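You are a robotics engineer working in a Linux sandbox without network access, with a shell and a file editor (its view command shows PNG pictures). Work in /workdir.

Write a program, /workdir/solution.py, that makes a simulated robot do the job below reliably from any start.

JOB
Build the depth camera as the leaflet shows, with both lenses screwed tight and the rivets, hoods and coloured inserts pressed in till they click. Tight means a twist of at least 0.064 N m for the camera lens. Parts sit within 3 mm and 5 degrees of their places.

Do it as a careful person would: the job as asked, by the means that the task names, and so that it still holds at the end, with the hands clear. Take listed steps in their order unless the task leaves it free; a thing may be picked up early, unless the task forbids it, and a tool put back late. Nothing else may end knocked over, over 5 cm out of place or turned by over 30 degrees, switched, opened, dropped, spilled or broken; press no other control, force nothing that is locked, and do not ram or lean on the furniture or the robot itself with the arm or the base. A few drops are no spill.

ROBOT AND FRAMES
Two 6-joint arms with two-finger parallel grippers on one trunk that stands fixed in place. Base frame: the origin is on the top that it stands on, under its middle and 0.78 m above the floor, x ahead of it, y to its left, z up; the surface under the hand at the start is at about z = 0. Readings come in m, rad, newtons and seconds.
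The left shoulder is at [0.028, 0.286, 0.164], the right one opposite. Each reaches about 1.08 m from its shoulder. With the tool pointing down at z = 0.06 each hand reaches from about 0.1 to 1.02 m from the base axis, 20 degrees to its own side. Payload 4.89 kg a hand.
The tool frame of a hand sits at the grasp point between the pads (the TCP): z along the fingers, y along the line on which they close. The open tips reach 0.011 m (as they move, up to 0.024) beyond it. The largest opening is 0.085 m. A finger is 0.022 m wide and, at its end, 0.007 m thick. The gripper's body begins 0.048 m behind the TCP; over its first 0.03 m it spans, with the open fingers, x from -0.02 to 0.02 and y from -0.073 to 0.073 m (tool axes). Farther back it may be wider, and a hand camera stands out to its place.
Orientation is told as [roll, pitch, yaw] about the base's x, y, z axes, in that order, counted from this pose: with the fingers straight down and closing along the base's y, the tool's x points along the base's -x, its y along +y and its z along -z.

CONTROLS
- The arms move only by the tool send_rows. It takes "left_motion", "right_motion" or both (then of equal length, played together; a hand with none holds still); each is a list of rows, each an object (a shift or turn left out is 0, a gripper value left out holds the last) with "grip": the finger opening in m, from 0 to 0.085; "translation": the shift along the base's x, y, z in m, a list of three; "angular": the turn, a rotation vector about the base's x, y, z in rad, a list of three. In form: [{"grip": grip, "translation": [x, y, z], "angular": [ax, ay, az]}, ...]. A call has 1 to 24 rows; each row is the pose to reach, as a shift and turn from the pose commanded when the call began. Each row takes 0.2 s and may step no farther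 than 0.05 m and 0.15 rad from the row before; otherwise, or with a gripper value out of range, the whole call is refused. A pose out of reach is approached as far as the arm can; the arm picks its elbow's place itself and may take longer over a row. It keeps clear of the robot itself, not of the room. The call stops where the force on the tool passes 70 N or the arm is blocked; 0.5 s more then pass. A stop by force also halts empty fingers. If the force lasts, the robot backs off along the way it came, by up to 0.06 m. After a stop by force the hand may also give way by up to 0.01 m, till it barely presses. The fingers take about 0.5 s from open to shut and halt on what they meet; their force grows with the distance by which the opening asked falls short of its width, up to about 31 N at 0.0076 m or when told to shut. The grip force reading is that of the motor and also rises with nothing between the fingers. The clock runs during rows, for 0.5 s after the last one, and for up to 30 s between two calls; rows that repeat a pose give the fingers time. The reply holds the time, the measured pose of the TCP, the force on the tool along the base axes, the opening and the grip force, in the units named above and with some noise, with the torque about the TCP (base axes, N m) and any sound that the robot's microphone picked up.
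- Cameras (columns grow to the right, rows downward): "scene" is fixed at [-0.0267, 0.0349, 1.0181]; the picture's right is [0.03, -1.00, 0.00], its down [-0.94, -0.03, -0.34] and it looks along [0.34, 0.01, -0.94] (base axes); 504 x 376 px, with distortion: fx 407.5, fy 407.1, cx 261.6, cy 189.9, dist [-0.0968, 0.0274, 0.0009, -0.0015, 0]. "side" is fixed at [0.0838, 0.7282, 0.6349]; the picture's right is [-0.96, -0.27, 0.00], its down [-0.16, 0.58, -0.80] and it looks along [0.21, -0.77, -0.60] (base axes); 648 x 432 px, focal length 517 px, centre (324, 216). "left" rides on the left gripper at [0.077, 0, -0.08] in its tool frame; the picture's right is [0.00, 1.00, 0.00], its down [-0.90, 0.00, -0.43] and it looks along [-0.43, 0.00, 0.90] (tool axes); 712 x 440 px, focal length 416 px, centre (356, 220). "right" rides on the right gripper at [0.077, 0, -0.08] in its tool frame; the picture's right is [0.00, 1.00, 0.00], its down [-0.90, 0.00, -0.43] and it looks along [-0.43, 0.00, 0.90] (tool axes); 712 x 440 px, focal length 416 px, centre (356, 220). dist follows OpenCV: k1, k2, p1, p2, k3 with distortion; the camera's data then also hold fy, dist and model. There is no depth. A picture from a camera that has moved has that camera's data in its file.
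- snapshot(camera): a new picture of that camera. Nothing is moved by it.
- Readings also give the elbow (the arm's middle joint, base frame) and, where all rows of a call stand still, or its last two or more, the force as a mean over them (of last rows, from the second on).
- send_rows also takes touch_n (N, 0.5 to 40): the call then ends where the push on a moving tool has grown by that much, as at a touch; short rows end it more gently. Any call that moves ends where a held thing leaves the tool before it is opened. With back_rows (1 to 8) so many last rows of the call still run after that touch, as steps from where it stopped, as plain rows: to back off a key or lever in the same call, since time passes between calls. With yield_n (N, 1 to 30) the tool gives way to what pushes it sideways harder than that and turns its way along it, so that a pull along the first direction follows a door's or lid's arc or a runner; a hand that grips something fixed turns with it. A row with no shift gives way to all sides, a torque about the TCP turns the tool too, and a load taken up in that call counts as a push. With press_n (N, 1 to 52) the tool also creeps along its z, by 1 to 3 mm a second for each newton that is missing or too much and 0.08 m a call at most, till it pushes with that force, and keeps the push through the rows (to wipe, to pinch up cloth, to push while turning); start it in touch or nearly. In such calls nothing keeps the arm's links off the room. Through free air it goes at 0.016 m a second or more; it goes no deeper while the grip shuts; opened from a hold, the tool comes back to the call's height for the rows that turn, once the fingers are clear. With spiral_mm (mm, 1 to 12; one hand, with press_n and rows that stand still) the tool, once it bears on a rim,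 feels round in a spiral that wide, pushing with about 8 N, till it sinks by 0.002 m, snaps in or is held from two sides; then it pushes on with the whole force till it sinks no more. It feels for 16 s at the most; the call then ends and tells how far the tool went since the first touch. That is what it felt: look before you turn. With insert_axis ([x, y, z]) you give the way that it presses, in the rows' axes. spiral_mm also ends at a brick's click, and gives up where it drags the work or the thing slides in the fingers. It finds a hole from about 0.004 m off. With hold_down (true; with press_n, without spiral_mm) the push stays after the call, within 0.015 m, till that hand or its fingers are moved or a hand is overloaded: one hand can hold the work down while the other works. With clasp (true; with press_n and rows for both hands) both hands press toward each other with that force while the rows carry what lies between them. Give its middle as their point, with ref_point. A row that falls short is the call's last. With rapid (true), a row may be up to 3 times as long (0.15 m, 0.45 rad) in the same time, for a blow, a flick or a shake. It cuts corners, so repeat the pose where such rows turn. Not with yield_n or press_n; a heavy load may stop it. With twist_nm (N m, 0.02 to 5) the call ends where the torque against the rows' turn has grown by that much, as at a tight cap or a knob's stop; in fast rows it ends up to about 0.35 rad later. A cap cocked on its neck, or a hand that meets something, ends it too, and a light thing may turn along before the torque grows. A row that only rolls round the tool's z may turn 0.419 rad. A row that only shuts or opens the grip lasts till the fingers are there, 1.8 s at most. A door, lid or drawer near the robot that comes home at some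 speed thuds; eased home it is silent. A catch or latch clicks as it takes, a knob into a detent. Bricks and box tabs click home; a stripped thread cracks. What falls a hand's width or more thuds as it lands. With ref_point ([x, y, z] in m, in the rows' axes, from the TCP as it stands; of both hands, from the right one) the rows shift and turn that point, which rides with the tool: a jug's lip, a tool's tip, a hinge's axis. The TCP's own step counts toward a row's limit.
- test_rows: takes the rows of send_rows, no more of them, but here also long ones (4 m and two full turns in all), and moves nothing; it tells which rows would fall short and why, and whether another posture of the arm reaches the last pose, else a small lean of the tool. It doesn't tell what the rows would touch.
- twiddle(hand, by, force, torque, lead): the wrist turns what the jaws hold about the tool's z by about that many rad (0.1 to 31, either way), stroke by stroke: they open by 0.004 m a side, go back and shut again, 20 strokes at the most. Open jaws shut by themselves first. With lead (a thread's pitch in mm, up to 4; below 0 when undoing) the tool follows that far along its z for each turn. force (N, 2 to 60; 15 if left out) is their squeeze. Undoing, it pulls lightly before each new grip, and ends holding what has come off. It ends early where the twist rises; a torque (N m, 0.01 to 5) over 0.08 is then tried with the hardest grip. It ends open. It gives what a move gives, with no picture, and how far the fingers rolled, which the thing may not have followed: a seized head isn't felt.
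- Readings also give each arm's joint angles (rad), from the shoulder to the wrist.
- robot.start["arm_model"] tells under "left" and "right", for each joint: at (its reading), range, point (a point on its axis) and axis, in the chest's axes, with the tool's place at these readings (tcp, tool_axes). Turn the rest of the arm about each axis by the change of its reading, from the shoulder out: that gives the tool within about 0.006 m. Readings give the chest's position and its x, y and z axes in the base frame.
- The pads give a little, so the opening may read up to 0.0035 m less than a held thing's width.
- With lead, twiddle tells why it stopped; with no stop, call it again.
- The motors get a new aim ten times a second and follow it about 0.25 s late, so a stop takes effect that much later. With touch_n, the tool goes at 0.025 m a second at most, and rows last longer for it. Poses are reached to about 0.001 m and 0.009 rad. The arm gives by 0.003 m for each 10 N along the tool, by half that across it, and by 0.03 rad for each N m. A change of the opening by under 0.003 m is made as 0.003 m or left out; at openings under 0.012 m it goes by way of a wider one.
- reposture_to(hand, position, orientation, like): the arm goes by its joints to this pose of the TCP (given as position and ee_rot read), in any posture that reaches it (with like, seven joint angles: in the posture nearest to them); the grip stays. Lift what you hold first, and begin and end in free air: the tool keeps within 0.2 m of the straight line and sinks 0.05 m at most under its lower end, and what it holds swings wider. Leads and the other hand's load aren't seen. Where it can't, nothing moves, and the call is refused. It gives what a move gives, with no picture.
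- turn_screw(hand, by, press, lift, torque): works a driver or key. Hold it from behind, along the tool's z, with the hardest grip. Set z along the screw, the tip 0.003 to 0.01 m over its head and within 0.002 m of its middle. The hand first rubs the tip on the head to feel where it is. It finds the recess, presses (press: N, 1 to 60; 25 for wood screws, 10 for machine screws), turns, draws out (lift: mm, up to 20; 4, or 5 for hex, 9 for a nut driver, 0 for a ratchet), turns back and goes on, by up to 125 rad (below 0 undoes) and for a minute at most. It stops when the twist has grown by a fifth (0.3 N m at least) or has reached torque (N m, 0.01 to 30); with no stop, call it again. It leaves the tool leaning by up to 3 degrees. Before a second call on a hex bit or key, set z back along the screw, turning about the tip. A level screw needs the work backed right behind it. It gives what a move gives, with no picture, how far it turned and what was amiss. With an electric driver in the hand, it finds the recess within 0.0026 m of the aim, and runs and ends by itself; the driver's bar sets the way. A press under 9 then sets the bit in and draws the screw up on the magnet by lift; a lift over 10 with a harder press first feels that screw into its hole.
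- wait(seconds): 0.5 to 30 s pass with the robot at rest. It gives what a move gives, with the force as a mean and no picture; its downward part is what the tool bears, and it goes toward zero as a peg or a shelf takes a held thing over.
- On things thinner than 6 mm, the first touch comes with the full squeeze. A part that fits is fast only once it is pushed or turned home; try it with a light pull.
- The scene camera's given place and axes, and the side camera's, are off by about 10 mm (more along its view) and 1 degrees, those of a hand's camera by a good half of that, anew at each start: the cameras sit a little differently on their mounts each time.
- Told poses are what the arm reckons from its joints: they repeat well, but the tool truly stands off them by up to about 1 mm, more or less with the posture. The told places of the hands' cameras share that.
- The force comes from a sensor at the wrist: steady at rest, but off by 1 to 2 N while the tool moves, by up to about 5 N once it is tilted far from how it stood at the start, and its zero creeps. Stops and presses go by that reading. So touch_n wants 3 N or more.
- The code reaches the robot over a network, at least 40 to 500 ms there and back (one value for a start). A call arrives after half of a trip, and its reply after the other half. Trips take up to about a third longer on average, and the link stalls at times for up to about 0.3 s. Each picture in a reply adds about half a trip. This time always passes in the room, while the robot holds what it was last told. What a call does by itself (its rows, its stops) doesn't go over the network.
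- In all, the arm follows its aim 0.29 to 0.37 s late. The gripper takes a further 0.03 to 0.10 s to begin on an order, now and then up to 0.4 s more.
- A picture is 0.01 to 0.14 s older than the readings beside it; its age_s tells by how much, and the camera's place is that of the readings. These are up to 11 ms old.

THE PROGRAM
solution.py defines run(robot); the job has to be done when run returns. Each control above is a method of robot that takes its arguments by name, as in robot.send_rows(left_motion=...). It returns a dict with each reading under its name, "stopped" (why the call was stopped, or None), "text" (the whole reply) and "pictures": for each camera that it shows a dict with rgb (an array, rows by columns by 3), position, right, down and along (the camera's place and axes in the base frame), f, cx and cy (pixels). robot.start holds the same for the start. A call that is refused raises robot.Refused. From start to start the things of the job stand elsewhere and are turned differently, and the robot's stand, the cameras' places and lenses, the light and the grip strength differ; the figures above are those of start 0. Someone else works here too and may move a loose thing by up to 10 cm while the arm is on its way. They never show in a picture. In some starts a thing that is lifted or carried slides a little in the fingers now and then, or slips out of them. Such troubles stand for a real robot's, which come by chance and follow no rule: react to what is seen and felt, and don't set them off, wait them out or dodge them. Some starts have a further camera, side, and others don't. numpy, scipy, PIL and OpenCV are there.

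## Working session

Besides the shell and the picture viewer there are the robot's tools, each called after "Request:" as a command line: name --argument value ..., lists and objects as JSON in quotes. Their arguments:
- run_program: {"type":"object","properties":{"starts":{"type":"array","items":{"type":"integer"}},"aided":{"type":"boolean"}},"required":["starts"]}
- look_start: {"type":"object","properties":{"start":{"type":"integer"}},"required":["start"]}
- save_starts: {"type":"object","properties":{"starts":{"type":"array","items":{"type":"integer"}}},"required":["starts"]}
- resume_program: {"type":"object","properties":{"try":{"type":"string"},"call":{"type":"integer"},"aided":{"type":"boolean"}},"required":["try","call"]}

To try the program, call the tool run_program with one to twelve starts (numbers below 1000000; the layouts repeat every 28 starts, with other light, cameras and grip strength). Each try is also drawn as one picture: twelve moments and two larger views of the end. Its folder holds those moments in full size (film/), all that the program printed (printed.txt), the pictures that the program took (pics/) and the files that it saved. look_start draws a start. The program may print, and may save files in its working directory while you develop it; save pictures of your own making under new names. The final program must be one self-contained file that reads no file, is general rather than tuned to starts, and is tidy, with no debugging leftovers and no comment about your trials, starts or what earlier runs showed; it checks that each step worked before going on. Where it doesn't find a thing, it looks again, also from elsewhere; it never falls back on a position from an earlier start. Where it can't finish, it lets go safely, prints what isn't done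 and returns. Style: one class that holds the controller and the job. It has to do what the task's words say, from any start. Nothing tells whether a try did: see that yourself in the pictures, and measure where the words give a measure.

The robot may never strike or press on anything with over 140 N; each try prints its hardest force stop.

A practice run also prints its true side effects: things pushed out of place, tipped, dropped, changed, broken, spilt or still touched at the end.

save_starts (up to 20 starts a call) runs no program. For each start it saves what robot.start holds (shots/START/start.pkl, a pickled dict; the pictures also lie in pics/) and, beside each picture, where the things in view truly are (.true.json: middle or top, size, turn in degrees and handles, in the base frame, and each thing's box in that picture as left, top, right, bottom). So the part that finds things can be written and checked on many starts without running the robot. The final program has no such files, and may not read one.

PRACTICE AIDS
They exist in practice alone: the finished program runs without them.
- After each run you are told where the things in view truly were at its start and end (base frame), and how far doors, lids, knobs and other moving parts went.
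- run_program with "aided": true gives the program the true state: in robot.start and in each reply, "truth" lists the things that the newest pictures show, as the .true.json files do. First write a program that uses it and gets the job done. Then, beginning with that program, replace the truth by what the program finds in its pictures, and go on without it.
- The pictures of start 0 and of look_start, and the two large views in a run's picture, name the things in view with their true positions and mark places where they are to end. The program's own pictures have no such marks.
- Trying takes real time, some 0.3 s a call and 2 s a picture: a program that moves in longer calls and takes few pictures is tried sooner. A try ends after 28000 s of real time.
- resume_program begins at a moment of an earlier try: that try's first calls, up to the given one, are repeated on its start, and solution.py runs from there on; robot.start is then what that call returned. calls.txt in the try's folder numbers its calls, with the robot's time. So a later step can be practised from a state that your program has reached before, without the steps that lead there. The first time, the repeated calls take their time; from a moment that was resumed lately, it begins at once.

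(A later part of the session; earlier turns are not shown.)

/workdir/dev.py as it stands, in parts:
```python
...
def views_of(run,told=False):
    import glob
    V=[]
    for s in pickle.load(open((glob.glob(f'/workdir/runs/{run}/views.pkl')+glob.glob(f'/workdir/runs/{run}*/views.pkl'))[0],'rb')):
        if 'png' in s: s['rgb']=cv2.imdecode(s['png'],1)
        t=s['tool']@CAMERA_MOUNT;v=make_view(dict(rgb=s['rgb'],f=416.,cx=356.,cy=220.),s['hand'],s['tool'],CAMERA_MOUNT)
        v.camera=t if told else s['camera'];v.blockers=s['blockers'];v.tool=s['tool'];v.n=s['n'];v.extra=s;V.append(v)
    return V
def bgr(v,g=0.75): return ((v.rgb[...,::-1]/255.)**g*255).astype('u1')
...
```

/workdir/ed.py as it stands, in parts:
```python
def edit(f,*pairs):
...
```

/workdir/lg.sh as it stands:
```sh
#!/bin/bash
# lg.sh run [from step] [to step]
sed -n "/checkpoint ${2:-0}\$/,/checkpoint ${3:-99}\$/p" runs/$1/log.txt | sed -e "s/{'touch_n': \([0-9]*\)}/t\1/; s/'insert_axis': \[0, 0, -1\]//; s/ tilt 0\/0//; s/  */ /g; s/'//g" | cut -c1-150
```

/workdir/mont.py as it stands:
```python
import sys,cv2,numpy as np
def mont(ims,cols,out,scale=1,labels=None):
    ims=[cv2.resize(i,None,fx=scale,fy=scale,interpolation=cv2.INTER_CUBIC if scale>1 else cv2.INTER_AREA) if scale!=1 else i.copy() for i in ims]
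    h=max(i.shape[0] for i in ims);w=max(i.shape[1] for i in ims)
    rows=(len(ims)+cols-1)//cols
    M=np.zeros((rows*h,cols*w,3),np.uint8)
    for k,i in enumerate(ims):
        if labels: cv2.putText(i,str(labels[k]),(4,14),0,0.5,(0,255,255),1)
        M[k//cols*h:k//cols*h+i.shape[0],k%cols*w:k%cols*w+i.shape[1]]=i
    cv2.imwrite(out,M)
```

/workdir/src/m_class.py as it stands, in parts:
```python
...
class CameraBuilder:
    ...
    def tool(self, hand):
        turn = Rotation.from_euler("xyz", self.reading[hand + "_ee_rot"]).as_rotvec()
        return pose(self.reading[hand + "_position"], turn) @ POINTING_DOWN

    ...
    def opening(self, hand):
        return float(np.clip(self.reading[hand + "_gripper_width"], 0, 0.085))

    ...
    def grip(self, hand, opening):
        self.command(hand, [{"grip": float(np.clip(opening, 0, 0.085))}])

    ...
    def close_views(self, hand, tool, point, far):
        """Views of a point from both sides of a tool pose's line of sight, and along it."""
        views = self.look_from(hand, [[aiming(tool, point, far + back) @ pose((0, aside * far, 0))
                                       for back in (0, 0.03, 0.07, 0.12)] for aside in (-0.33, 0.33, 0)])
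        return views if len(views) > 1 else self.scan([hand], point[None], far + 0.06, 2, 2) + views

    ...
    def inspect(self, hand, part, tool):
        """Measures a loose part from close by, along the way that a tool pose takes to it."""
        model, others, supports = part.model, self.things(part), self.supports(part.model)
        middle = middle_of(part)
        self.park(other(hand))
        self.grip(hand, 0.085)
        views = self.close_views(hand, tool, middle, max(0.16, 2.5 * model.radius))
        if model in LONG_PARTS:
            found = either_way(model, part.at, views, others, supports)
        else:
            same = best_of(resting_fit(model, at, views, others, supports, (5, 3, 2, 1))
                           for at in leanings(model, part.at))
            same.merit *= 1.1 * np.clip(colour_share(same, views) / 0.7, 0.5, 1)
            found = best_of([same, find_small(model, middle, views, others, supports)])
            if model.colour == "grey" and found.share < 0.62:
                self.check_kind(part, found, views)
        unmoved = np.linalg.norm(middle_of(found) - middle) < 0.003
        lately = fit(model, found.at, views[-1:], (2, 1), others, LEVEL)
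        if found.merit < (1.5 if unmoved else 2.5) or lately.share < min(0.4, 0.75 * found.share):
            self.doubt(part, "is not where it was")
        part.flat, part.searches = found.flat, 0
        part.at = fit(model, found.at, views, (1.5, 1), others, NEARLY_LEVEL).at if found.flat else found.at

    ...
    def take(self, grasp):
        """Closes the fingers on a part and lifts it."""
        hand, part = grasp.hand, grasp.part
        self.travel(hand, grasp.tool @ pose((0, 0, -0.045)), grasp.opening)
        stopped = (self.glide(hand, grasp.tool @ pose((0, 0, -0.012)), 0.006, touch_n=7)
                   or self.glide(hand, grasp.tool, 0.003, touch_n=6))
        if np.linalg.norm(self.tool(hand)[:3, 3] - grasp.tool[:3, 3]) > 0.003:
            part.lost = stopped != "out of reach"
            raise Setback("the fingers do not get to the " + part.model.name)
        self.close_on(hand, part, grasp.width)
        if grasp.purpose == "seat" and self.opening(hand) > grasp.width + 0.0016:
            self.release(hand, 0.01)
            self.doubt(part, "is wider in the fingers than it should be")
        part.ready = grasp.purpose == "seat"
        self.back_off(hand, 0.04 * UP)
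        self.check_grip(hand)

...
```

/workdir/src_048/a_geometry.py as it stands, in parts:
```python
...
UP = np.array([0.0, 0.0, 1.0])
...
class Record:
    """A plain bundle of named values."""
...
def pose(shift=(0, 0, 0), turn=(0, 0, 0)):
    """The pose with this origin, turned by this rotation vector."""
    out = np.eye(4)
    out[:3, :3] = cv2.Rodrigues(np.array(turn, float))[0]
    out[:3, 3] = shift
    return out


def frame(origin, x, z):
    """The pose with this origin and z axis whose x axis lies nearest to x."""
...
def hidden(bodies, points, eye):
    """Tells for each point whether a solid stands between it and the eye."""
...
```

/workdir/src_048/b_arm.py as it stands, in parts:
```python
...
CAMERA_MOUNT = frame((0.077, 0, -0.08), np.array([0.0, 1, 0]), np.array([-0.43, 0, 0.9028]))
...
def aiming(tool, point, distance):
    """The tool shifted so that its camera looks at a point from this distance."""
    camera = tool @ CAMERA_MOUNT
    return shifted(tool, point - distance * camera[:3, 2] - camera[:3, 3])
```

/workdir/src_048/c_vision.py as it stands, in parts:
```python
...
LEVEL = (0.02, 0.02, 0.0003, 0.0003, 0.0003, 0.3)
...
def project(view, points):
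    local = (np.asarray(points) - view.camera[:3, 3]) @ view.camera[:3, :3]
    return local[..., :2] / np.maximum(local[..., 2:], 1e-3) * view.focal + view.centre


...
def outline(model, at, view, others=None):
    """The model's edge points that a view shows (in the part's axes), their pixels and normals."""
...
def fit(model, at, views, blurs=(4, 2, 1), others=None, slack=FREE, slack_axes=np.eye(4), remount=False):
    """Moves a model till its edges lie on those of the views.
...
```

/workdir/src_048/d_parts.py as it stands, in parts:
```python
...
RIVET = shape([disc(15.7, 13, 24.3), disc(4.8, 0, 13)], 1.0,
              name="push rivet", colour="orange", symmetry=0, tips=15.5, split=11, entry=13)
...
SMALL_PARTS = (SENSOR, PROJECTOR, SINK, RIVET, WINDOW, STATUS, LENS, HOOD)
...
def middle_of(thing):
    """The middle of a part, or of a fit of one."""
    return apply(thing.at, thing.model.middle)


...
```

```bash
cd /workdir; cat > t.py <<'EOF'
from dev import *
V=views_of('049_start140');ims=[];at=pose((0.363,-0.0908,0.0305),(np.pi,0,0))
for lo,hi in ((651,661),(700,712),(593,607)):
    W=[v for v in V if lo<v.n<=hi];print([(v.n,v.extra['tag'],(v.tool[:3,3]*1e3).round()) for v in W]);row=[]
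    for v in W:
        im=bgr(v).copy()
        if lo!=593:
            e=outline(RIVET,at,v);print(len(e.points),fit(RIVET,at,[v],(2,1),None,LEVEL).share)
            cv2.circle(im,tuple(project(v,middle_of(Record(at=at,model=RIVET))).astype(int)),40,(255,0,255),2)
        else: print([t for t in v.extra['truth'] if t['name']=='push rivet'])
        row.append(cv2.resize(im,(356,220)))
    row+=[row[0]*0]*(3-len(row));ims.append(np.hstack(row[:3]))
cv2.imwrite('view/a.png',np.vstack(ims))
EOF
python t.py
```

```text
[(655, 'inspect', array([ 336., -143.,   78.])), (658, 'inspect', array([336., -38.,  77.])), (661, 'inspect', array([336., -90.,  77.]))]
142 0.06607107544937349
142 0.08732397216746957
142 0.15055967281549817
[(706, 'inspect', array([ 337., -144.,   78.])), (709, 'inspect', array([311., -37.,  95.])), (712, 'inspect', array([337., -91.,  78.]))]
142 0.1276033767790372
144 0.12764680537309026
141 0.14734029739327187
[(601, 'over', array([322., -44., 182.])), (604, 'over', array([369., -41., 248.])), (607, 'over', array([355., -78., 210.]))]
[{'name': 'push rivet', 'centre': [0.293, 0.061, 0.053], 'size': [0.016, 0.016, 0.025], 'yaw': 26.0, 'tilt': 0, 'foot_top_z': [0.04, 0.065]}, {'name': 'push rivet', 'centre': [0.389, -0.125, 0.183], 'size': [0.016, 0.016, 0.025], 'yaw': 56.0, 'tilt': 109, 'foot_top_z': [0.168, 0.197]}]
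[{'name': 'push rivet', 'centre': [0.293, 0.061, 0.053], 'size': [0.016, 0.016, 0.025], 'yaw': 26.0, 'tilt': 0, 'foot_top_z': [0.04, 0.065]}, {'name': 'push rivet', 'centre': [0.389, -0.125, 0.183], 'size': [0.016, 0.016, 0.025], 'yaw': 56.0, 'tilt': 109, 'foot_top_z': [0.168, 0.197]}]
[{'name': 'push rivet', 'centre': [0.293, 0.061, 0.053], 'size': [0.016, 0.016, 0.025], 'yaw': 26.0, 'tilt': 0, 'foot_top_z': [0.04, 0.065]}, {'name': 'push rivet', 'centre': [0.389, -0.125, 0.183], 'size': [0.016, 0.016, 0.025], 'yaw': 56.0, 'tilt': 109, 'foot_top_z': [0.168, 0.197]}]
```

View /workdir/view/a.png

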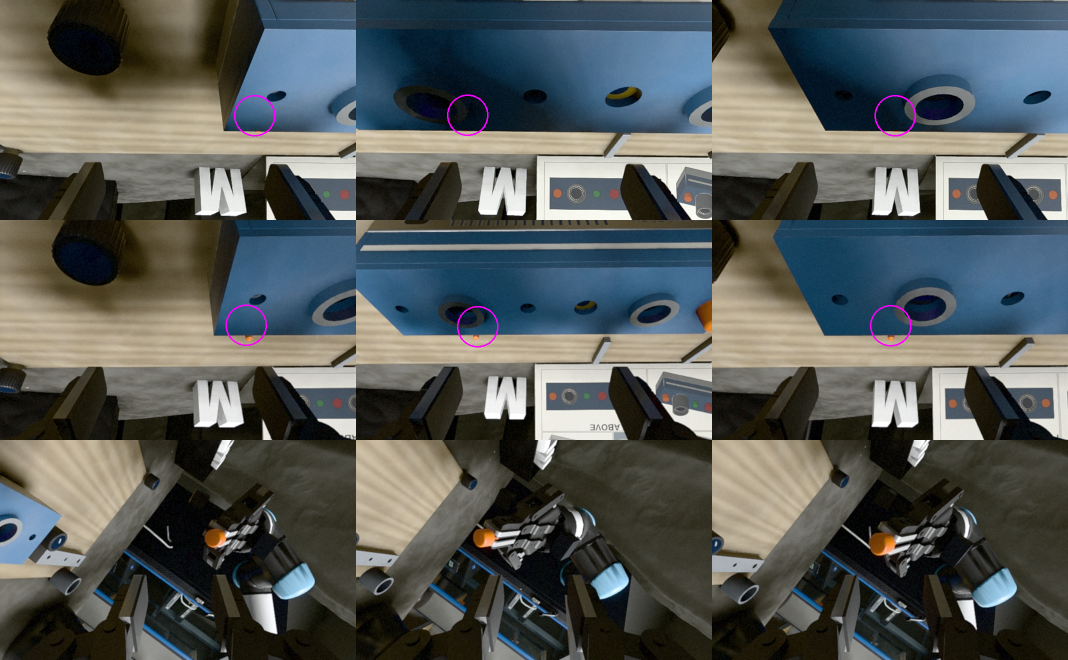

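```bash
cd /workdir; grep -n "def hidden" -A22 src/a_geometry.py; grep -n "def frame" -A8 src/a_geometry.py; cat > e1.py <<'EOF'
from ed import edit
edit('src/m_class.py',
('''        self.grip(hand, 0.085)
        views = self.close_views(hand, tool, middle, max(0.16, 2.5 * model.radius))
''','''        self.grip(hand, 0.085)
        far, upright = max(0.16, 2.5 * model.radius), frame(middle, tool[:3, 0], -UP)
        tool = next((one for one in (tool, upright, upright @ pose(turn=np.pi * UP))
                     if not hidden(others, middle[None], (aiming(one, middle, far) @ CAMERA_MOUNT)[:3, 3])[0]), tool)
        views = self.close_views(hand, tool, middle, far)
'''),
('''        """Measures a loose part from close by, along the way that a tool pose takes to it."""''',
'''        """Measures a loose part from close by: along the way that a tool pose takes to it, unless that hides it."""'''),
('''        if grasp.purpose == "seat" and self.opening(hand) > grasp.width + 0.0016:''',
'''        if grasp.purpose == "seat" and part.model in SMALL_PARTS and self.opening(hand) > grasp.width + 0.0016:'''))
EOF
python e1.py && ./mk.sh && python names.py; awk 'length>120' src/*.py
```

```text
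127:def hidden(bodies, points, eye):
128-    """Tells for each point whether a solid stands between it and the eye."""
129-    if not len(bodies) or not len(points):
130-        return np.zeros(len(points), bool)
131-    start = in_solid_axes(bodies, points)
132-    ray = in_solid_axes(bodies, eye - points, 0.0) + 1e-12
133-    half = np.maximum(bodies[:, 3:6] - 0.12 * MM, 0.05 * MM)
134-    middle, spread = -start / ray, np.abs(half / ray)
135-    enter, leave = (middle - spread).max(2), (middle + spread).min(2)
136-    flat = (ray[..., :2] ** 2).sum(2)
137-    nearest = -(start[..., :2] * ray[..., :2]).sum(2) / flat
138-    chord = nearest ** 2 - ((start[..., :2] ** 2).sum(2) - half[:, 0] ** 2) / flat
139-    chord = np.where(bodies[:, 6] > 0, np.sqrt(np.maximum(chord, 0)), np.inf)
140-    enter, leave = np.maximum(enter, nearest - chord), np.minimum(leave, nearest + chord)
141-    return ((enter < leave) & (leave > 0) & (leave < 0.97)).any(1)
142-
143-
144-def shape(pieces, spacing=1.5, **facts):
145-    """A part's model: its pieces, points along their edges, and what else is known of it."""
146-    points, tangents, owners = [], [], []
147-
148-    def add(owner, along, tangent):
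149-        points.append(along)
35:def frame(origin, x, z):
36-    """The pose with this origin and z axis whose x axis lies nearest to x."""
37-    z = unit(z)
38-    x = unit(x - np.dot(x, z) * z)
39-    out = np.eye(4)
40-    out[:3] = np.column_stack([x, np.cross(z, x), z, origin])
41-    return out
42-
43-
2189 lines
undefined hook run
unused persistent_id
unused persistent_load
attrs? set()
```

Request:
run_program --starts '[142,143,144,145,146,147,148,149]' --aided true

```text
start 142: the program ran to its end; ended at 1989 s after 1089 calls; force stops 0; side effects: none; picture: runs/050_start142/film.png
truly, at the start (base frame, m): camera back middle [0.245, -0.026, 0.026], turned 0.0 degrees; circuit board middle [0.432, 0.002, 0.018], turned -90.0 degrees; image sensor middle [0.219, -0.092, 0.015], turned 28.0 degrees; image sensor middle [0.421, 0.193, 0.015], turned 162.0 degrees; dot projector middle [0.375, 0.209, 0.015], turned 129.0 degrees; heat sink middle [0.263, 0.041, 0.015], turned -97.0 degrees; camera cover middle [0.455, -0.269, 0.023], turned 68.0 degrees; push rivet middle [0.316, -0.364, 0.019], turned -79.0 degrees; camera lens middle [0.374, -0.107, 0.021], turned -124.0 degrees; lens hood middle [0.229, 0.223, 0.021], turned -178.0 degrees; push rivet middle [0.253, -0.089, 0.019], turned -154.0 degrees; camera lens middle [0.377, -0.406, 0.021], turned 61.0 degrees; lens hood middle [0.342, -0.279, 0.023], turned -21.0 degrees; projector window middle [0.22, 0.042, 0.014], turned 156.0 degrees; status lens middle [0.511, -0.42, 0.008], turned 106.0 degrees; letter r middle [0.641, -0.404, 0.072], turned -101.0 degrees
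truly, at the end (base frame, m): camera back middle [0.34, 0.049, 0.027], turned -89.0 degrees; circuit board middle [0.339, 0.049, 0.031], turned -89.0 degrees; image sensor middle [0.338, 0.101, 0.039], turned -89.0 degrees; image sensor middle [0.34, -0.004, 0.039], turned -89.0 degrees; dot projector middle [0.339, 0.064, 0.039], turned -140.0 degrees; heat sink middle [0.339, 0.032, 0.039], turned 91.0 degrees; camera cover middle [0.339, 0.05, 0.041], turned -89.0 degrees; push rivet middle [0.341, -0.037, 0.053], turned 80.0 degrees; camera lens middle [0.339, 0.102, 0.065], turned 151.0 degrees; lens hood middle [0.34, -0.002, 0.07], turned -177.0 degrees; push rivet middle [0.338, 0.135, 0.053], turned 153.0 degrees; camera lens middle [0.34, -0.002, 0.065], turned 97.0 degrees; lens hood middle [0.339, 0.102, 0.07], turned -110.0 degrees; projector window middle [0.339, 0.066, 0.057], turned -112.0 degrees; status lens middle [0.34, 0.034, 0.057], turned -88.0 degrees
Setback: the camera lens is not where it was
The depth camera is built.
cpu 105 MB 477

start 143: the program ran to its end; ended at 2204 s after 1159 calls; force stops 0; side effects: none; picture: runs/050_start143/film.png
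truly, at the start (base frame, m): camera back middle [0.282, -0.118, 0.027], turned -90.0 degrees; circuit board middle [0.432, 0.002, 0.018], turned -90.0 degrees; image sensor middle [0.335, -0.009, 0.015], turned 93.0 degrees; image sensor middle [0.236, 0.046, 0.015], turned 63.0 degrees; dot projector middle [0.338, -0.236, 0.015], turned -166.0 degrees; heat sink middle [0.225, 0.172, 0.015], turned 164.0 degrees; camera cover middle [0.432, -0.243, 0.023], turned -90.0 degrees; push rivet middle [0.221, -0.058, 0.019], turned 72.0 degrees; camera lens middle [0.277, -0.255, 0.021], turned 153.0 degrees; lens hood middle [0.332, 0.104, 0.023], turned -99.0 degrees; push rivet middle [0.348, -0.307, 0.019], turned 180.0 degrees; camera lens middle [0.287, -0.445, 0.021], turned -81.0 degrees; lens hood middle [0.344, -0.411, 0.023], turned -26.0 degrees; projector window middle [0.445, 0.226, 0.009], turned 10.0 degrees; status lens middle [0.365, -0.363, 0.012], turned 22.0 degrees; camera leaflet middle [0.575, 0.075, 0.133], turned -90.0 degrees
truly, at the end (base frame, m): camera back middle [0.271, -0.117, 0.027], turned 92.0 degrees; circuit board middle [0.271, -0.118, 0.031], turned 91.0 degrees; image sensor middle [0.27, -0.067, 0.039], turned 1.0 degrees; image sensor middle [0.272, -0.17, 0.039], turned -179.0 degrees; dot projector middle [0.272, -0.134, 0.039], turned 105.0 degrees; heat sink middle [0.27, -0.103, 0.039], turned -89.0 degrees; camera cover middle [0.271, -0.117, 0.041], turned 91.0 degrees; push rivet middle [0.269, -0.031, 0.053], turned 4.0 degrees; camera lens middle [0.272, -0.169, 0.065], turned 7.0 degrees; lens hood middle [0.27, -0.065, 0.07], turned 169.0 degrees; push rivet middle [0.274, -0.203, 0.053], turned -178.0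 degrees; camera lens middle [0.27, -0.065, 0.065], turned 15.0 degrees; lens hood middle [0.272, -0.169, 0.07], turned -115.0 degrees; projector window middle [0.272, -0.133, 0.057], turned -17.0 degrees; status lens middle [0.271, -0.101, 0.057], turned -5.0 degrees
Setback: the camera back is not in the fingers
Setback: the circuit board is not in the fingers
Setback: the push rivet is not in the fingers
Setback: the projector window is not where it was
The depth camera is built.
cpu 110 MB 478

start 144: the program ran to its end; ended at 1428 s after 1051 calls; force stops 0; side effects: none; picture: runs/050_start144/film.png
truly, at the start (base frame, m): camera back middle [0.282, -0.018, 0.027], turned -90.0 degrees; circuit board middle [0.432, 0.102, 0.018], turned -90.0 degrees; image sensor middle [0.24, 0.119, 0.015], turned -84.0 degrees; image sensor middle [0.375, 0.015, 0.015], turned -38.0 degrees; dot projector middle [0.336, -0.08, 0.015], turned -91.0 degrees; heat sink middle [0.321, 0.13, 0.015], turned 134.0 degrees; camera cover middle [0.435, -0.259, 0.023], turned 120.0 degrees; push rivet middle [0.39, -0.07, 0.019], turned 39.0 degrees; camera lens middle [0.216, -0.217, 0.021], turned -117.0 degrees; lens hood middle [0.322, 0.258, 0.023], turned -155.0 degrees; push rivet middle [0.236, -0.055, 0.019], turned 59.0 degrees; camera lens middle [0.32, -0.347, 0.021], turned 142.0 degrees; lens hood middle [0.297, -0.156, 0.023], turned 129.0 degrees; projector window middle [0.364, 0.326, 0.009], turned -178.0 degrees; status lens middle [0.324, -0.224, 0.012], turned 65.0 degrees; camera leaflet middle [0.575, 0.175, 0.133], turned -90.0 degrees
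truly, at the end (base frame, m): camera back middle [0.284, -0.015, 0.027], turned -90.0 degrees; circuit board middle [0.283, -0.015, 0.031], turned -90.0 degrees; image sensor middle [0.283, 0.037, 0.039], turned 0.0 degrees; image sensor middle [0.283, -0.067, 0.039], turned 90.0 degrees; dot projector middle [0.283, 0.001, 0.039], turned 180.0 degrees; heat sink middle [0.283, -0.031, 0.039], turned -90.0 degrees; camera cover middle [0.284, -0.015, 0.041], turned -90.0 degrees; push rivet middle [0.283, 0.071, 0.053], turned 141.0 degrees; camera lens middle [0.283, 0.037, 0.065], turned 162.0 degrees; lens hood middle [0.283, 0.037, 0.07], turned 115.0 degrees; push rivet middle [0.284, -0.101, 0.053], turned -59.0 degrees; camera lens middle [0.284, -0.067, 0.065], turned 59.0 degrees; lens hood middle [0.284, -0.067, 0.07], turned -111.0 degrees; projector window middle [0.283, 0.001, 0.057], turned 15.0 degrees; status lens middle [0.284, -0.031, 0.057], turned -137.0 degrees
The depth camera is built.
cpu 97 MB 499

start 145: the program ran to its end; ended at 1888 s after 1234 calls; force stops 0; side effects: none; picture: runs/050_start145/film.png
truly, at the start (base frame, m): camera back middle [0.215, 0.197, 0.026], turned 0.0 degrees; circuit board middle [0.382, 0.202, 0.018], turned -90.0 degrees; image sensor middle [0.31, 0.26, 0.015], turned -52.0 degrees; image sensor middle [0.156, 0.279, 0.013], turned -155.0 degrees; dot projector middle [0.263, 0.072, 0.015], turned -161.0 degrees; heat sink middle [0.322, 0.337, 0.015], turned -174.0 degrees; camera cover middle [0.36, -0.179, 0.023], turned 95.0 degrees; push rivet middle [0.113, -0.024, 0.008], turned 5.0 degrees; camera lens middle [0.171, -0.111, 0.021], turned 158.0 degrees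; lens hood middle [0.211, 0.372, 0.023], turned 140.0 degrees; push rivet middle [0.11, 0.016, 0.008], turned 1.0 degrees; camera lens middle [0.223, -0.079, 0.021], turned 79.0 degrees; lens hood middle [0.265, 0.123, 0.023], turned -116.0 degrees; projector window middle [0.314, 0.077, 0.014], turned 164.0 degrees; status lens middle [0.25, 0.004, 0.012], turned -89.0 degrees; camera leaflet middle [0.525, 0.275, 0.133], turned -90.0 degrees
truly, at the end (base frame, m): camera back middle [0.208, 0.145, 0.027], turned 90.0 degrees; circuit board middle [0.208, 0.145, 0.031], turned 90.0 degrees; image sensor middle [0.207, 0.093, 0.039], turned 180.0 degrees; image sensor middle [0.208, 0.196, 0.039], turned 0.0 degrees; dot projector middle [0.208, 0.128, 0.039], turned 109.0 degrees; heat sink middle [0.208, 0.161, 0.039], turned 90.0 degrees; camera cover middle [0.208, 0.144, 0.041], turned 90.0 degrees; push rivet middle [0.208, 0.059, 0.053], turned 141.0 degrees; camera lens middle [0.208, 0.092, 0.065], turned 74.0 degrees; lens hood middle [0.208, 0.092, 0.07], turned 19.0 degrees; push rivet middle [0.208, 0.231, 0.053], turned -67.0 degrees; camera lens middle [0.208, 0.196, 0.065], turned -178.0 degrees; lens hood middle [0.208, 0.196, 0.07], turned -26.0 degrees; projector window middle [0.208, 0.128, 0.057], turned -106.0 degrees; status lens middle [0.208, 0.16, 0.057], turned 169.0 degrees
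Setback: the circuit board is not in the fingers
Setback: the push rivet is not in the fingers
Setback: the push rivet is not in the fingers
Setback: the push rivet is not in the fingers
The depth camera is built.
cpu 112 MB 487

start 146: the program ran to its end; ended at 1444 s after 1030 calls; force stops 0; side effects: none; picture: runs/050_start146/film.png
truly, at the start (base frame, m): camera back middle [0.22, 0.023, 0.026], turned 178.0 degrees; circuit board middle [0.382, 0.052, 0.018], turned -90.0 degrees; image sensor middle [0.193, 0.253, 0.015], turned -45.0 degrees; image sensor middle [0.282, 0.215, 0.015], turned -164.0 degrees; dot projector middle [0.215, -0.187, 0.015], turned -1.0 degrees; heat sink middle [0.295, 0.27, 0.012], turned -5.0 degrees; camera cover middle [0.382, -0.193, 0.023], turned -90.0 degrees; push rivet middle [0.178, -0.326, 0.019], turned -113.0 degrees; camera lens middle [0.395, -0.355, 0.021], turned 9.0 degrees; lens hood middle [0.208, -0.049, 0.023], turned -109.0 degrees; push rivet middle [0.341, -0.086, 0.019], turned 8.0 degrees; camera lens middle [0.168, -0.165, 0.021], turned 113.0 degrees; lens hood middle [0.314, -0.289, 0.023], turned -113.0 degrees; projector window middle [0.186, 0.211, 0.014], turned 24.0 degrees; status lens middle [0.236, -0.266, 0.012], turned 17.0 degrees; camera leaflet middle [0.525, 0.125, 0.133], turned -90.0 degrees
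truly, at the end (base frame, m): camera back middle [0.292, 0.066, 0.027], turned 90.0 degrees; circuit board middle [0.293, 0.065, 0.031], turned 90.0 degrees; image sensor middle [0.293, 0.117, 0.039], turned -90.0 degrees; image sensor middle [0.293, 0.013, 0.039], turned 90.0 degrees; dot projector middle [0.293, 0.05, 0.039], turned -90.0 degrees; heat sink middle [0.293, 0.081, 0.039], turned 90.0 degrees; camera cover middle [0.293, 0.066, 0.041], turned 90.0 degrees; push rivet middle [0.292, 0.152, 0.053], turned 113.0 degrees; camera lens middle [0.293, 0.014, 0.065], turned 105.0 degrees; lens hood middle [0.293, 0.014, 0.07], turned -18.0 degrees; push rivet middle [0.293, -0.02, 0.053], turned 113.0 degrees; camera lens middle [0.293, 0.118, 0.065], turned 29.0 degrees; lens hood middle [0.293, 0.118, 0.07], turned -22.0 degrees; projector window middle [0.293, 0.05, 0.057], turned -65.0 degrees; status lens middle [0.293, 0.082, 0.057], turned -166.0 degrees
The depth camera is built.
cpu 104 MB 496

start 147: the program ran to its end; ended at 981 s after 656 calls; force stops 0; side effects: none; picture: runs/050_start147/film.png
truly, at the start (base frame, m): camera back middle [0.252, 0.052, 0.027], turned 77.0 degrees; circuit board middle [0.432, 0.202, 0.018], turned -90.0 degrees; image sensor middle [0.269, 0.309, 0.015], turned 103.0 degrees; image sensor middle [0.333, 0.1, 0.015], turned -50.0 degrees; dot projector middle [0.336, 0.027, 0.015], turned -37.0 degrees; heat sink middle [0.298, 0.265, 0.015], turned -175.0 degrees; camera cover middle [0.432, -0.043, 0.023], turned -90.0 degrees; push rivet middle [0.34, 0.185, 0.019], turned 132.0 degrees; camera lens middle [0.204, 0.231, 0.015], turned -176.0 degrees; lens hood middle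 [0.309, 0.215, 0.023], turned 83.0 degrees; push rivet middle [0.179, -0.071, 0.008], turned 135.0 degrees; camera lens middle [0.227, -0.203, 0.021], turned -78.0 degrees; lens hood middle [0.343, -0.235, 0.023], turned -64.0 degrees; projector window middle [0.373, 0.403, 0.014], turned 148.0 degrees; status lens middle [0.464, -0.176, 0.012], turned 80.0 degrees; camera leaflet middle [0.575, 0.275, 0.133], turned -90.0 degrees
truly, at the end (base frame, m): camera back middle [0.252, 0.056, 0.027], turned 90.0 degrees; circuit board middle [0.252, 0.056, 0.031], turned 90.0 degrees; image sensor middle [0.251, 0.004, 0.039], turned 0.0 degrees; image sensor middle [0.252, 0.108, 0.039], turned 0.0 degrees; dot projector middle [0.252, 0.04, 0.039], turned 55.0 degrees; heat sink middle [0.252, 0.072, 0.039], turned -90.0 degrees; camera cover middle [0.252, 0.056, 0.041], turned 90.0 degrees; push rivet middle [0.17, 0.429, 0.013], turned -176.0 degrees; camera lens middle [0.204, 0.231, 0.015], turned -176.0 degrees; lens hood middle [0.309, 0.215, 0.023], turned 83.0 degrees; push rivet middle [0.252, -0.03, 0.053], turned -13.0 degrees; camera lens middle [0.227, -0.203, 0.021], turned -78.0 degrees; lens hood middle [0.343, -0.235, 0.023], turned -64.0 degrees; projector window middle [0.373, 0.403, 0.014], turned 148.0 degrees; status lens middle [0.464, -0.176, 0.012], turned 80.0 degrees
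Setback: the push rivet is not in the fingers
Setback: the fingers do not get to the push rivet
Setback: the fingers do not get to the push rivet
Setback: the fingers do not get to the push rivet
Setback: the fingers do not get to the push rivet
Setback: the fingers do not get to the push rivet
Not done: push rivet, projector window, status lens, camera lens, camera lens, lens hood, lens hood
cpu 105 MB 489

start 148: the program ran to its end; ended at 1760 s after 1009 calls; force stops 0; side effects: none; picture: runs/050_start148/film.png
truly, at the start (base frame, m): camera back middle [0.156, -0.091, 0.025], turned 24.0 degrees; circuit board middle [0.382, 0.052, 0.018], turned -90.0 degrees; image sensor middle [0.169, 0.234, 0.015], turned -99.0 degrees; image sensor middle [0.324, -0.106, 0.015], turned -161.0 degrees; dot projector middle [0.243, 0.056, 0.015], turned -156.0 degrees; heat sink middle [0.289, 0.092, 0.015], turned -74.0 degrees; camera cover middle [0.382, -0.193, 0.023], turned -90.0 degrees; push rivet middle [0.373, -0.065, 0.019], turned 162.0 degrees; camera lens middle [0.32, -0.279, 0.021], turned 112.0 degrees; lens hood middle [0.194, 0.144, 0.023], turned 39.0 degrees; push rivet middle [0.219, -0.395, 0.019], turned -37.0 degrees; camera lens middle [0.209, -0.229, 0.021], turned 155.0 degrees; lens hood middle [0.377, -0.379, 0.023], turned -169.0 degrees; projector window middle [0.401, 0.222, 0.014], turned 58.0 degrees; status lens middle [0.25, -0.346, 0.012], turned 68.0 degrees; camera leaflet middle [0.525, 0.125, 0.133], turned -90.0 degrees
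truly, at the end (base frame, m): camera back middle [0.222, -0.083, 0.027], turned -90.0 degrees; circuit board middle [0.221, -0.083, 0.031], turned -90.0 degrees; image sensor middle [0.221, -0.031, 0.039], turned 0.0 degrees; image sensor middle [0.222, -0.135, 0.039], turned 90.0 degrees; dot projector middle [0.221, -0.067, 0.039], turned -67.0 degrees; heat sink middle [0.221, -0.099, 0.039], turned 90.0 degrees; camera cover middle [0.222, -0.083, 0.041], turned -90.0 degrees; push rivet middle [0.221, 0.003, 0.053], turned -163.0 degrees; camera lens middle [0.222, -0.135, 0.065], turned -156.0 degrees; lens hood middle [0.222, -0.135, 0.07], turned 128.0 degrees; push rivet middle [0.222, -0.169, 0.053], turned -142.0 degrees; camera lens middle [0.222, -0.031, 0.065], turned -110.0 degrees; lens hood middle [0.222, -0.031, 0.07], turned 100.0 degrees; projector window middle [0.222, -0.067, 0.057], turned 147.0 degrees; status lens middle [0.222, -0.099, 0.057], turned -163.0 degrees
The depth camera is built.
cpu 93 MB 488

start 149: the program ran to its end; ended at 2015 s after 1073 calls; force stops 0; side effects: none; picture: runs/050_start149/film.png
truly, at the start (base frame, m): camera back middle [0.223, -0.046, 0.026], turned -172.0 degrees; circuit board middle [0.382, 0.152, 0.018], turned -90.0 degrees; image sensor middle [0.223, 0.182, 0.015], turned 61.0 degrees; image sensor middle [0.145, 0.116, 0.009], turned -170.0 degrees; dot projector middle [0.303, 0.023, 0.015], turned 70.0 degrees; heat sink middle [0.317, 0.195, 0.015], turned -70.0 degrees; camera cover middle [0.382, -0.093, 0.023], turned -90.0 degrees; push rivet middle [0.306, 0.13, 0.019], turned 60.0 degrees; camera lens middle [0.309, -0.15, 0.021], turned 47.0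 degrees; lens hood middle [0.173, 0.328, 0.023], turned 19.0 degrees; push rivet middle [0.236, -0.126, 0.019], turned 119.0 degrees; camera lens middle [0.447, -0.238, 0.014], turned -91.0 degrees; lens hood middle [0.298, -0.266, 0.023], turned -136.0 degrees; projector window middle [0.22, 0.342, 0.014], turned 71.0 degrees; status lens middle [0.168, -0.218, 0.012], turned -143.0 degrees; camera leaflet middle [0.525, 0.225, 0.133], turned -90.0 degrees
truly, at the end (base frame, m): camera back middle [0.216, 0.016, 0.027], turned -91.0 degrees; circuit board middle [0.217, 0.017, 0.031], turned -91.0 degrees; image sensor middle [0.217, 0.069, 0.039], turned -1.0 degrees; image sensor middle [0.216, -0.035, 0.039], turned 89.0 degrees; dot projector middle [0.217, 0.033, 0.039], turned -21.0 degrees; heat sink middle [0.216, 0.001, 0.039], turned 89.0 degrees; camera cover middle [0.216, 0.016, 0.041], turned -91.0 degrees; push rivet middle [0.218, 0.102, 0.053], turned 119.0 degrees; camera lens middle [0.217, 0.068, 0.065], turned 140.0 degrees; lens hood middle [0.216, -0.036, 0.07], turned 167.0 degrees; push rivet middle [0.215, -0.07, 0.053], turned 162.0 degrees; camera lens middle [0.216, -0.036, 0.065], turned 37.0 degrees; lens hood middle [0.217, 0.068, 0.07], turned -48.0 degrees; projector window middle [0.217, 0.032, 0.057], turned 140.0 degrees; status lens middle [0.216, 0.0, 0.057], turned -23.0 degrees
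Setback: the camera cover does not go in
The depth camera is built.
cpu 113 MB 507
```

```bash
cd /workdir; ./lg.sh 050_start147 8 | head -50; echo ----; ./lg.sh 050_start145 7 9 | grep -v "cmd\|host\|confirm" | head -40; echo ---; ./lg.sh 050_start149 6 7
```

```text
443 624 == checkpoint 8
453 635 inspect l push rivet flat share 0.80 moved [ 0.1 -0.5 0.7] err[ 0.2 -0.5 0.5] tilt 180/180
453 635 take hand over l cost 0.3 lean 0.55 open 5/19
459 645 hand over
481 682 DROP r [363.1 200.5 180.3] rows 23 stopped in row 10 (rig since grip 11.0 thud
481 682 !! SETBACK 8 the push rivet is not in the fingers
484 686 look for push rivet
540 797 found [168.7 428.8 24.5] z[-0.0, 0.0, -1.0] yaw-0.0 err[-1.3 -0.2 -0.6] tilt 180/180 lost []
552 816 inspect l push rivet flat share 0.70 moved [1.2 0.3 1.1] err[-0.1 0. 0.5] tilt 180/180
552 816 take hand over l cost 0.6 lean 0.80 open 5/19
556 822 cmd l t6 [187.9 428.7 47.7] F [2.2 0.8 2.1] Mz 0.13 out of reach 
556 822 !! SETBACK 8 the fingers do not get to the push rivet
570 840 inspect l push rivet flat share 0.72 moved [ 0.1 0.2 -0.1] err[0.1 0.2 0.3] tilt 180/180
570 840 take hand over l cost 1.9 lean 0.55 open 5/19
573 845 cmd l t7 [184.5 429.8 55.5] F [1.3 0.6 1.8] Mz 0.07 out of reach 
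573 845 !! SETBACK 8 the fingers do not get to the push rivet
587 869 inspect r push rivet flat share 0.76 moved [-0.8 0.3 -0.3] err[-0.7 0.6 0.1] tilt 180/180
600 889 inspect l push rivet flat share 0.70 moved [ 0.8 -0.5 0.4] err[0.1 0.1 0.4] tilt 180/180
600 889 take hand over l cost 4.8 lean 0.80 open 5/19
604 895 cmd l t6 [189.7 434.6 49.4] F [2.2 1.1 1.7] Mz 0.12 out of reach 
604 895 !! SETBACK 8 the fingers do not get to the push rivet
615 910 inspect l push rivet flat share 0.72 moved [ 0.2 0.4 -0.2] err[0.2 0.5 0.2] tilt 180/180
615 910 take hand over l cost 6.1 lean 0.80 open 5/19
618 915 cmd l t7 [190.1 435.1 49.2] F [2.2 1.1 2.4] Mz 0.13 out of reach 
618 915 !! SETBACK 8 the fingers do not get to the push rivet
632 938 inspect r push rivet flat share 0.78 moved [-0.7 -0.1 -0. ] err[-0.5 0.4 0.2] tilt 180/180
646 962 inspect l push rivet flat share 0.71 moved [ 0.8 -0.3 -0.1] err[0.3 0.1 0.1] tilt 180/180
646 962 take hand over l cost 10.0 lean 0.80 open 5/19
650 968 cmd l t6 [187.4 428.8 45.9] F [2. 0.6 1.8] Mz 0.11 out of reach 
650 968 !! SETBACK 8 the fingers do not get to the push rivet
----
442 639 == checkpoint 7
454 656 inspect l push rivet flat share 0.67 moved [0.6 0.2 0.6] err[0.6 0.3 1.1] tilt 92/92
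454 656 take move l cost 4.3 lean 0.63 open 16/30
465 679 set down push rivet [279.4 -46.9 14.7] z[0.98, 0.197, -0.035] yaw-155.2
477 696 inspect r push rivet flat share 0.74 moved [-0.8 -0.2 0.1] err[-0.5 0.3 0.4] tilt 92/92
477 696 take hand over r cost 1.1 lean 0.04 open 5/19
483 706 hand over
513 746 hold [-0. 0. 0.2] dip 0.0 after err[-0.1 1. -0.3] tilt 0/1
520 758 release at [-0.5 0.3 0.8] F [0.2 0.3 1.2]
540 784 == checkpoint 8
550 797 inspect l push rivet flat share 0.74 moved [ 0.5 0.6 -0.5] err[-0.4 1.3 0.6] tilt 92/92
550 797 take move l cost 12.7 lean 0.60 open 24/38
555 805 closed 12.5 for 24.3
555 805 !! SETBACK 8 the push rivet is not in the fingers
558 809 look for push rivet
575 833 found [100.9 32.3 7.9] z[0.356, -0.934, -0.035] yaw137.1 err[-0.8 1. -0.5] tilt 92/92 lost []
585 846 inspect r push rivet flat share 0.74 moved [ 0.4 -0.9 1. ] err[-0.4 0.1 0.5] tilt 92/92
585 846 take move r cost 14.9 lean 0.60 open 24/38
590 854 closed 12.2 for 24.3
590 854 !! SETBACK 8 the push rivet is not in the fingers
593 858 look for push rivet
612 888 found [97.5 37.1 7.6] z[0.383, -0.923, -0.035] yaw112.4 err[-0.8 0.8 -0.8] tilt 92/92 lost []
624 906 inspect l push rivet flat share 0.72 moved [ 0.4 -0. 1.5] err[-0.5 0.8 0.6] tilt 92/92
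624 906 take move l cost 18.3 lean 0.60 open 24/38
629 915 closed 12.8 for 24.3
629 915 !! SETBACK 8 the push rivet is not in the fingers
632 918 look for push rivet
649 945 found [92.9 39.3 8.6] z[0.495, -0.868, -0.035] yaw115.4 err[-0.1 1.7 0.2] tilt 92/92 lost []
659 960 inspect r push rivet flat share 0.76 moved [ 0.5 -1.2 -0.3] err[ 0.4 0.5 -0.1] tilt 92/92
659 960 take move r cost 17.7 lean 0.60 open 24/38
670 981 set down push rivet [ 284.5 -102.8 14.7] z[-0.258, -0.965, -0.035] yaw70.5
680 992 inspect r push rivet flat share 0.67 moved [0. 0.2 0.3] err[-0.5 -0.3 0.6] tilt 92/92
680 992 take hand over r cost 2.1 lean 0.04 open 5/19
686 1002 hand over
716 1043 hold [0. 0. 0.2] dip 0.0 after err[-1. 0.2 -0.1] tilt 0/1
728 1062 release at [-0. 0. 1.6] F [ 0.7 -0.2 0.7]
749 1090 == checkpoint 9
---
327 565 == checkpoint 6
339 586 inspect r camera cover flat share 0.77 moved [-0.2 -0.3 0. ] err[-0.2 0.1 -0.6]
339 586 take seat r cost 0.0 lean 0.00 open 56/70
351 606 host board 2 shares [0.65, 0.74] moved [-0.7 -0.2 -0.1] err[-0.5 -0.3 0.2]
351 606 posts 0.69/0.49 err[-0.5 -0.6 0.5]
351 606 hold [0.3 0.3 0.4] dip 0.2 after err[-1.2 0. -0.4]
356 619 cmd r t4 [221.7 25.4 62.1] F [-0.2 0.6 -1. ] Mz 0.02 19 ; 
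357 621 cmd r t8 [221.8 25.9 61.7] F [ 0. 0.3 -0.6] Mz 0.0 4 ; 
358 623 cmd r t11 [221.8 25.8 61.6] F [-0.6 1.1 2.2] Mz -0.11 5 ; 
359 637 cmd r {press_n: 9, spiral_mm: 4, } [216.6 15.7 60.3] F [ 9.7 -1.9 8. ] Mz -0.22 
361 639 cmd r t4 [215.2 15.3 60.3] F [ 3.6 1. -0.5] Mz -0.12 1 ; 
363 643 cmd r t8 [215.1 15.3 60.3] F [0.3 0.1 0.4] Mz -0.04 4 ; 
364 645 cmd r t11 [214.8 15.1 60.2] F [0.1 0.7 1.9] Mz -0.11 5 ; 
365 648 !! SETBACK 6 the camera cover does not go in
371 655 host board 2 shares [0.6, 0.72] moved [-6.3 -9.2 0.1] err[-0.8 -0.7 0.4]
371 655 posts 0.74/0.44 err[0.1 0.5 0.6]
371 655 hold [-0. 0. 5.] dip 0.6 after err[-0.6 -0.2 -0.8]
377 669 cmd r t4 [215.3 16. 60.7] F [ 0.5 0.3 -1.7] Mz -0.03 22 ; 
377 669 release at [ 0.2 0. -0.4] F [ 0.5 0.3 -1.7]
389 685 confirm shares [0.76, 0.74] [215.2 16.9 23.7] z[-0.0, 0.0, 1.0] yaw-90.7 err[-0.8 -0.1 -0.3]
389 685 == checkpoint 7
```

```bash
cd /workdir; grep -h vetoed runs/0[45]*/log.txt | awk '$5>1' | sed 's/  */ /g' | cut -d' ' -f4- | cut -c1-170 | shuf -n 14 --random-source=solution.py
```

```text
l 19 [251.3 -12.5 197.9] row 15, 16, 17, 18, 19 (row 15: the arm would meet the other arm; short by 0.016 m and 0.035 rad; no clear pos
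l 19 [258.9 363.5 127.5] row 9, 10, 11, 12, 13, 14, 15, 16, 17, 18, 19 (row 9: the arm would meet the robot's body; short by 0.006 m an
l 31 [275.8 383.3 70.6] row 15, 16 (row 15: the arm would meet the robot's body; short by 0.034 m and 0.0 rad; another posture of the 
l 18 [258.9 363.5 127.5] row 9, 10, 11, 12, 13, 14, 15, 16, 17, 18 (row 9: the arm would meet the robot's body; short by 0.008 m and 0.
l 30 [275.8 383.3 70.6] row 14, 15 (row 14: the arm would meet the robot's body; short by 0.034 m and 0.0 rad; another posture of the 
```

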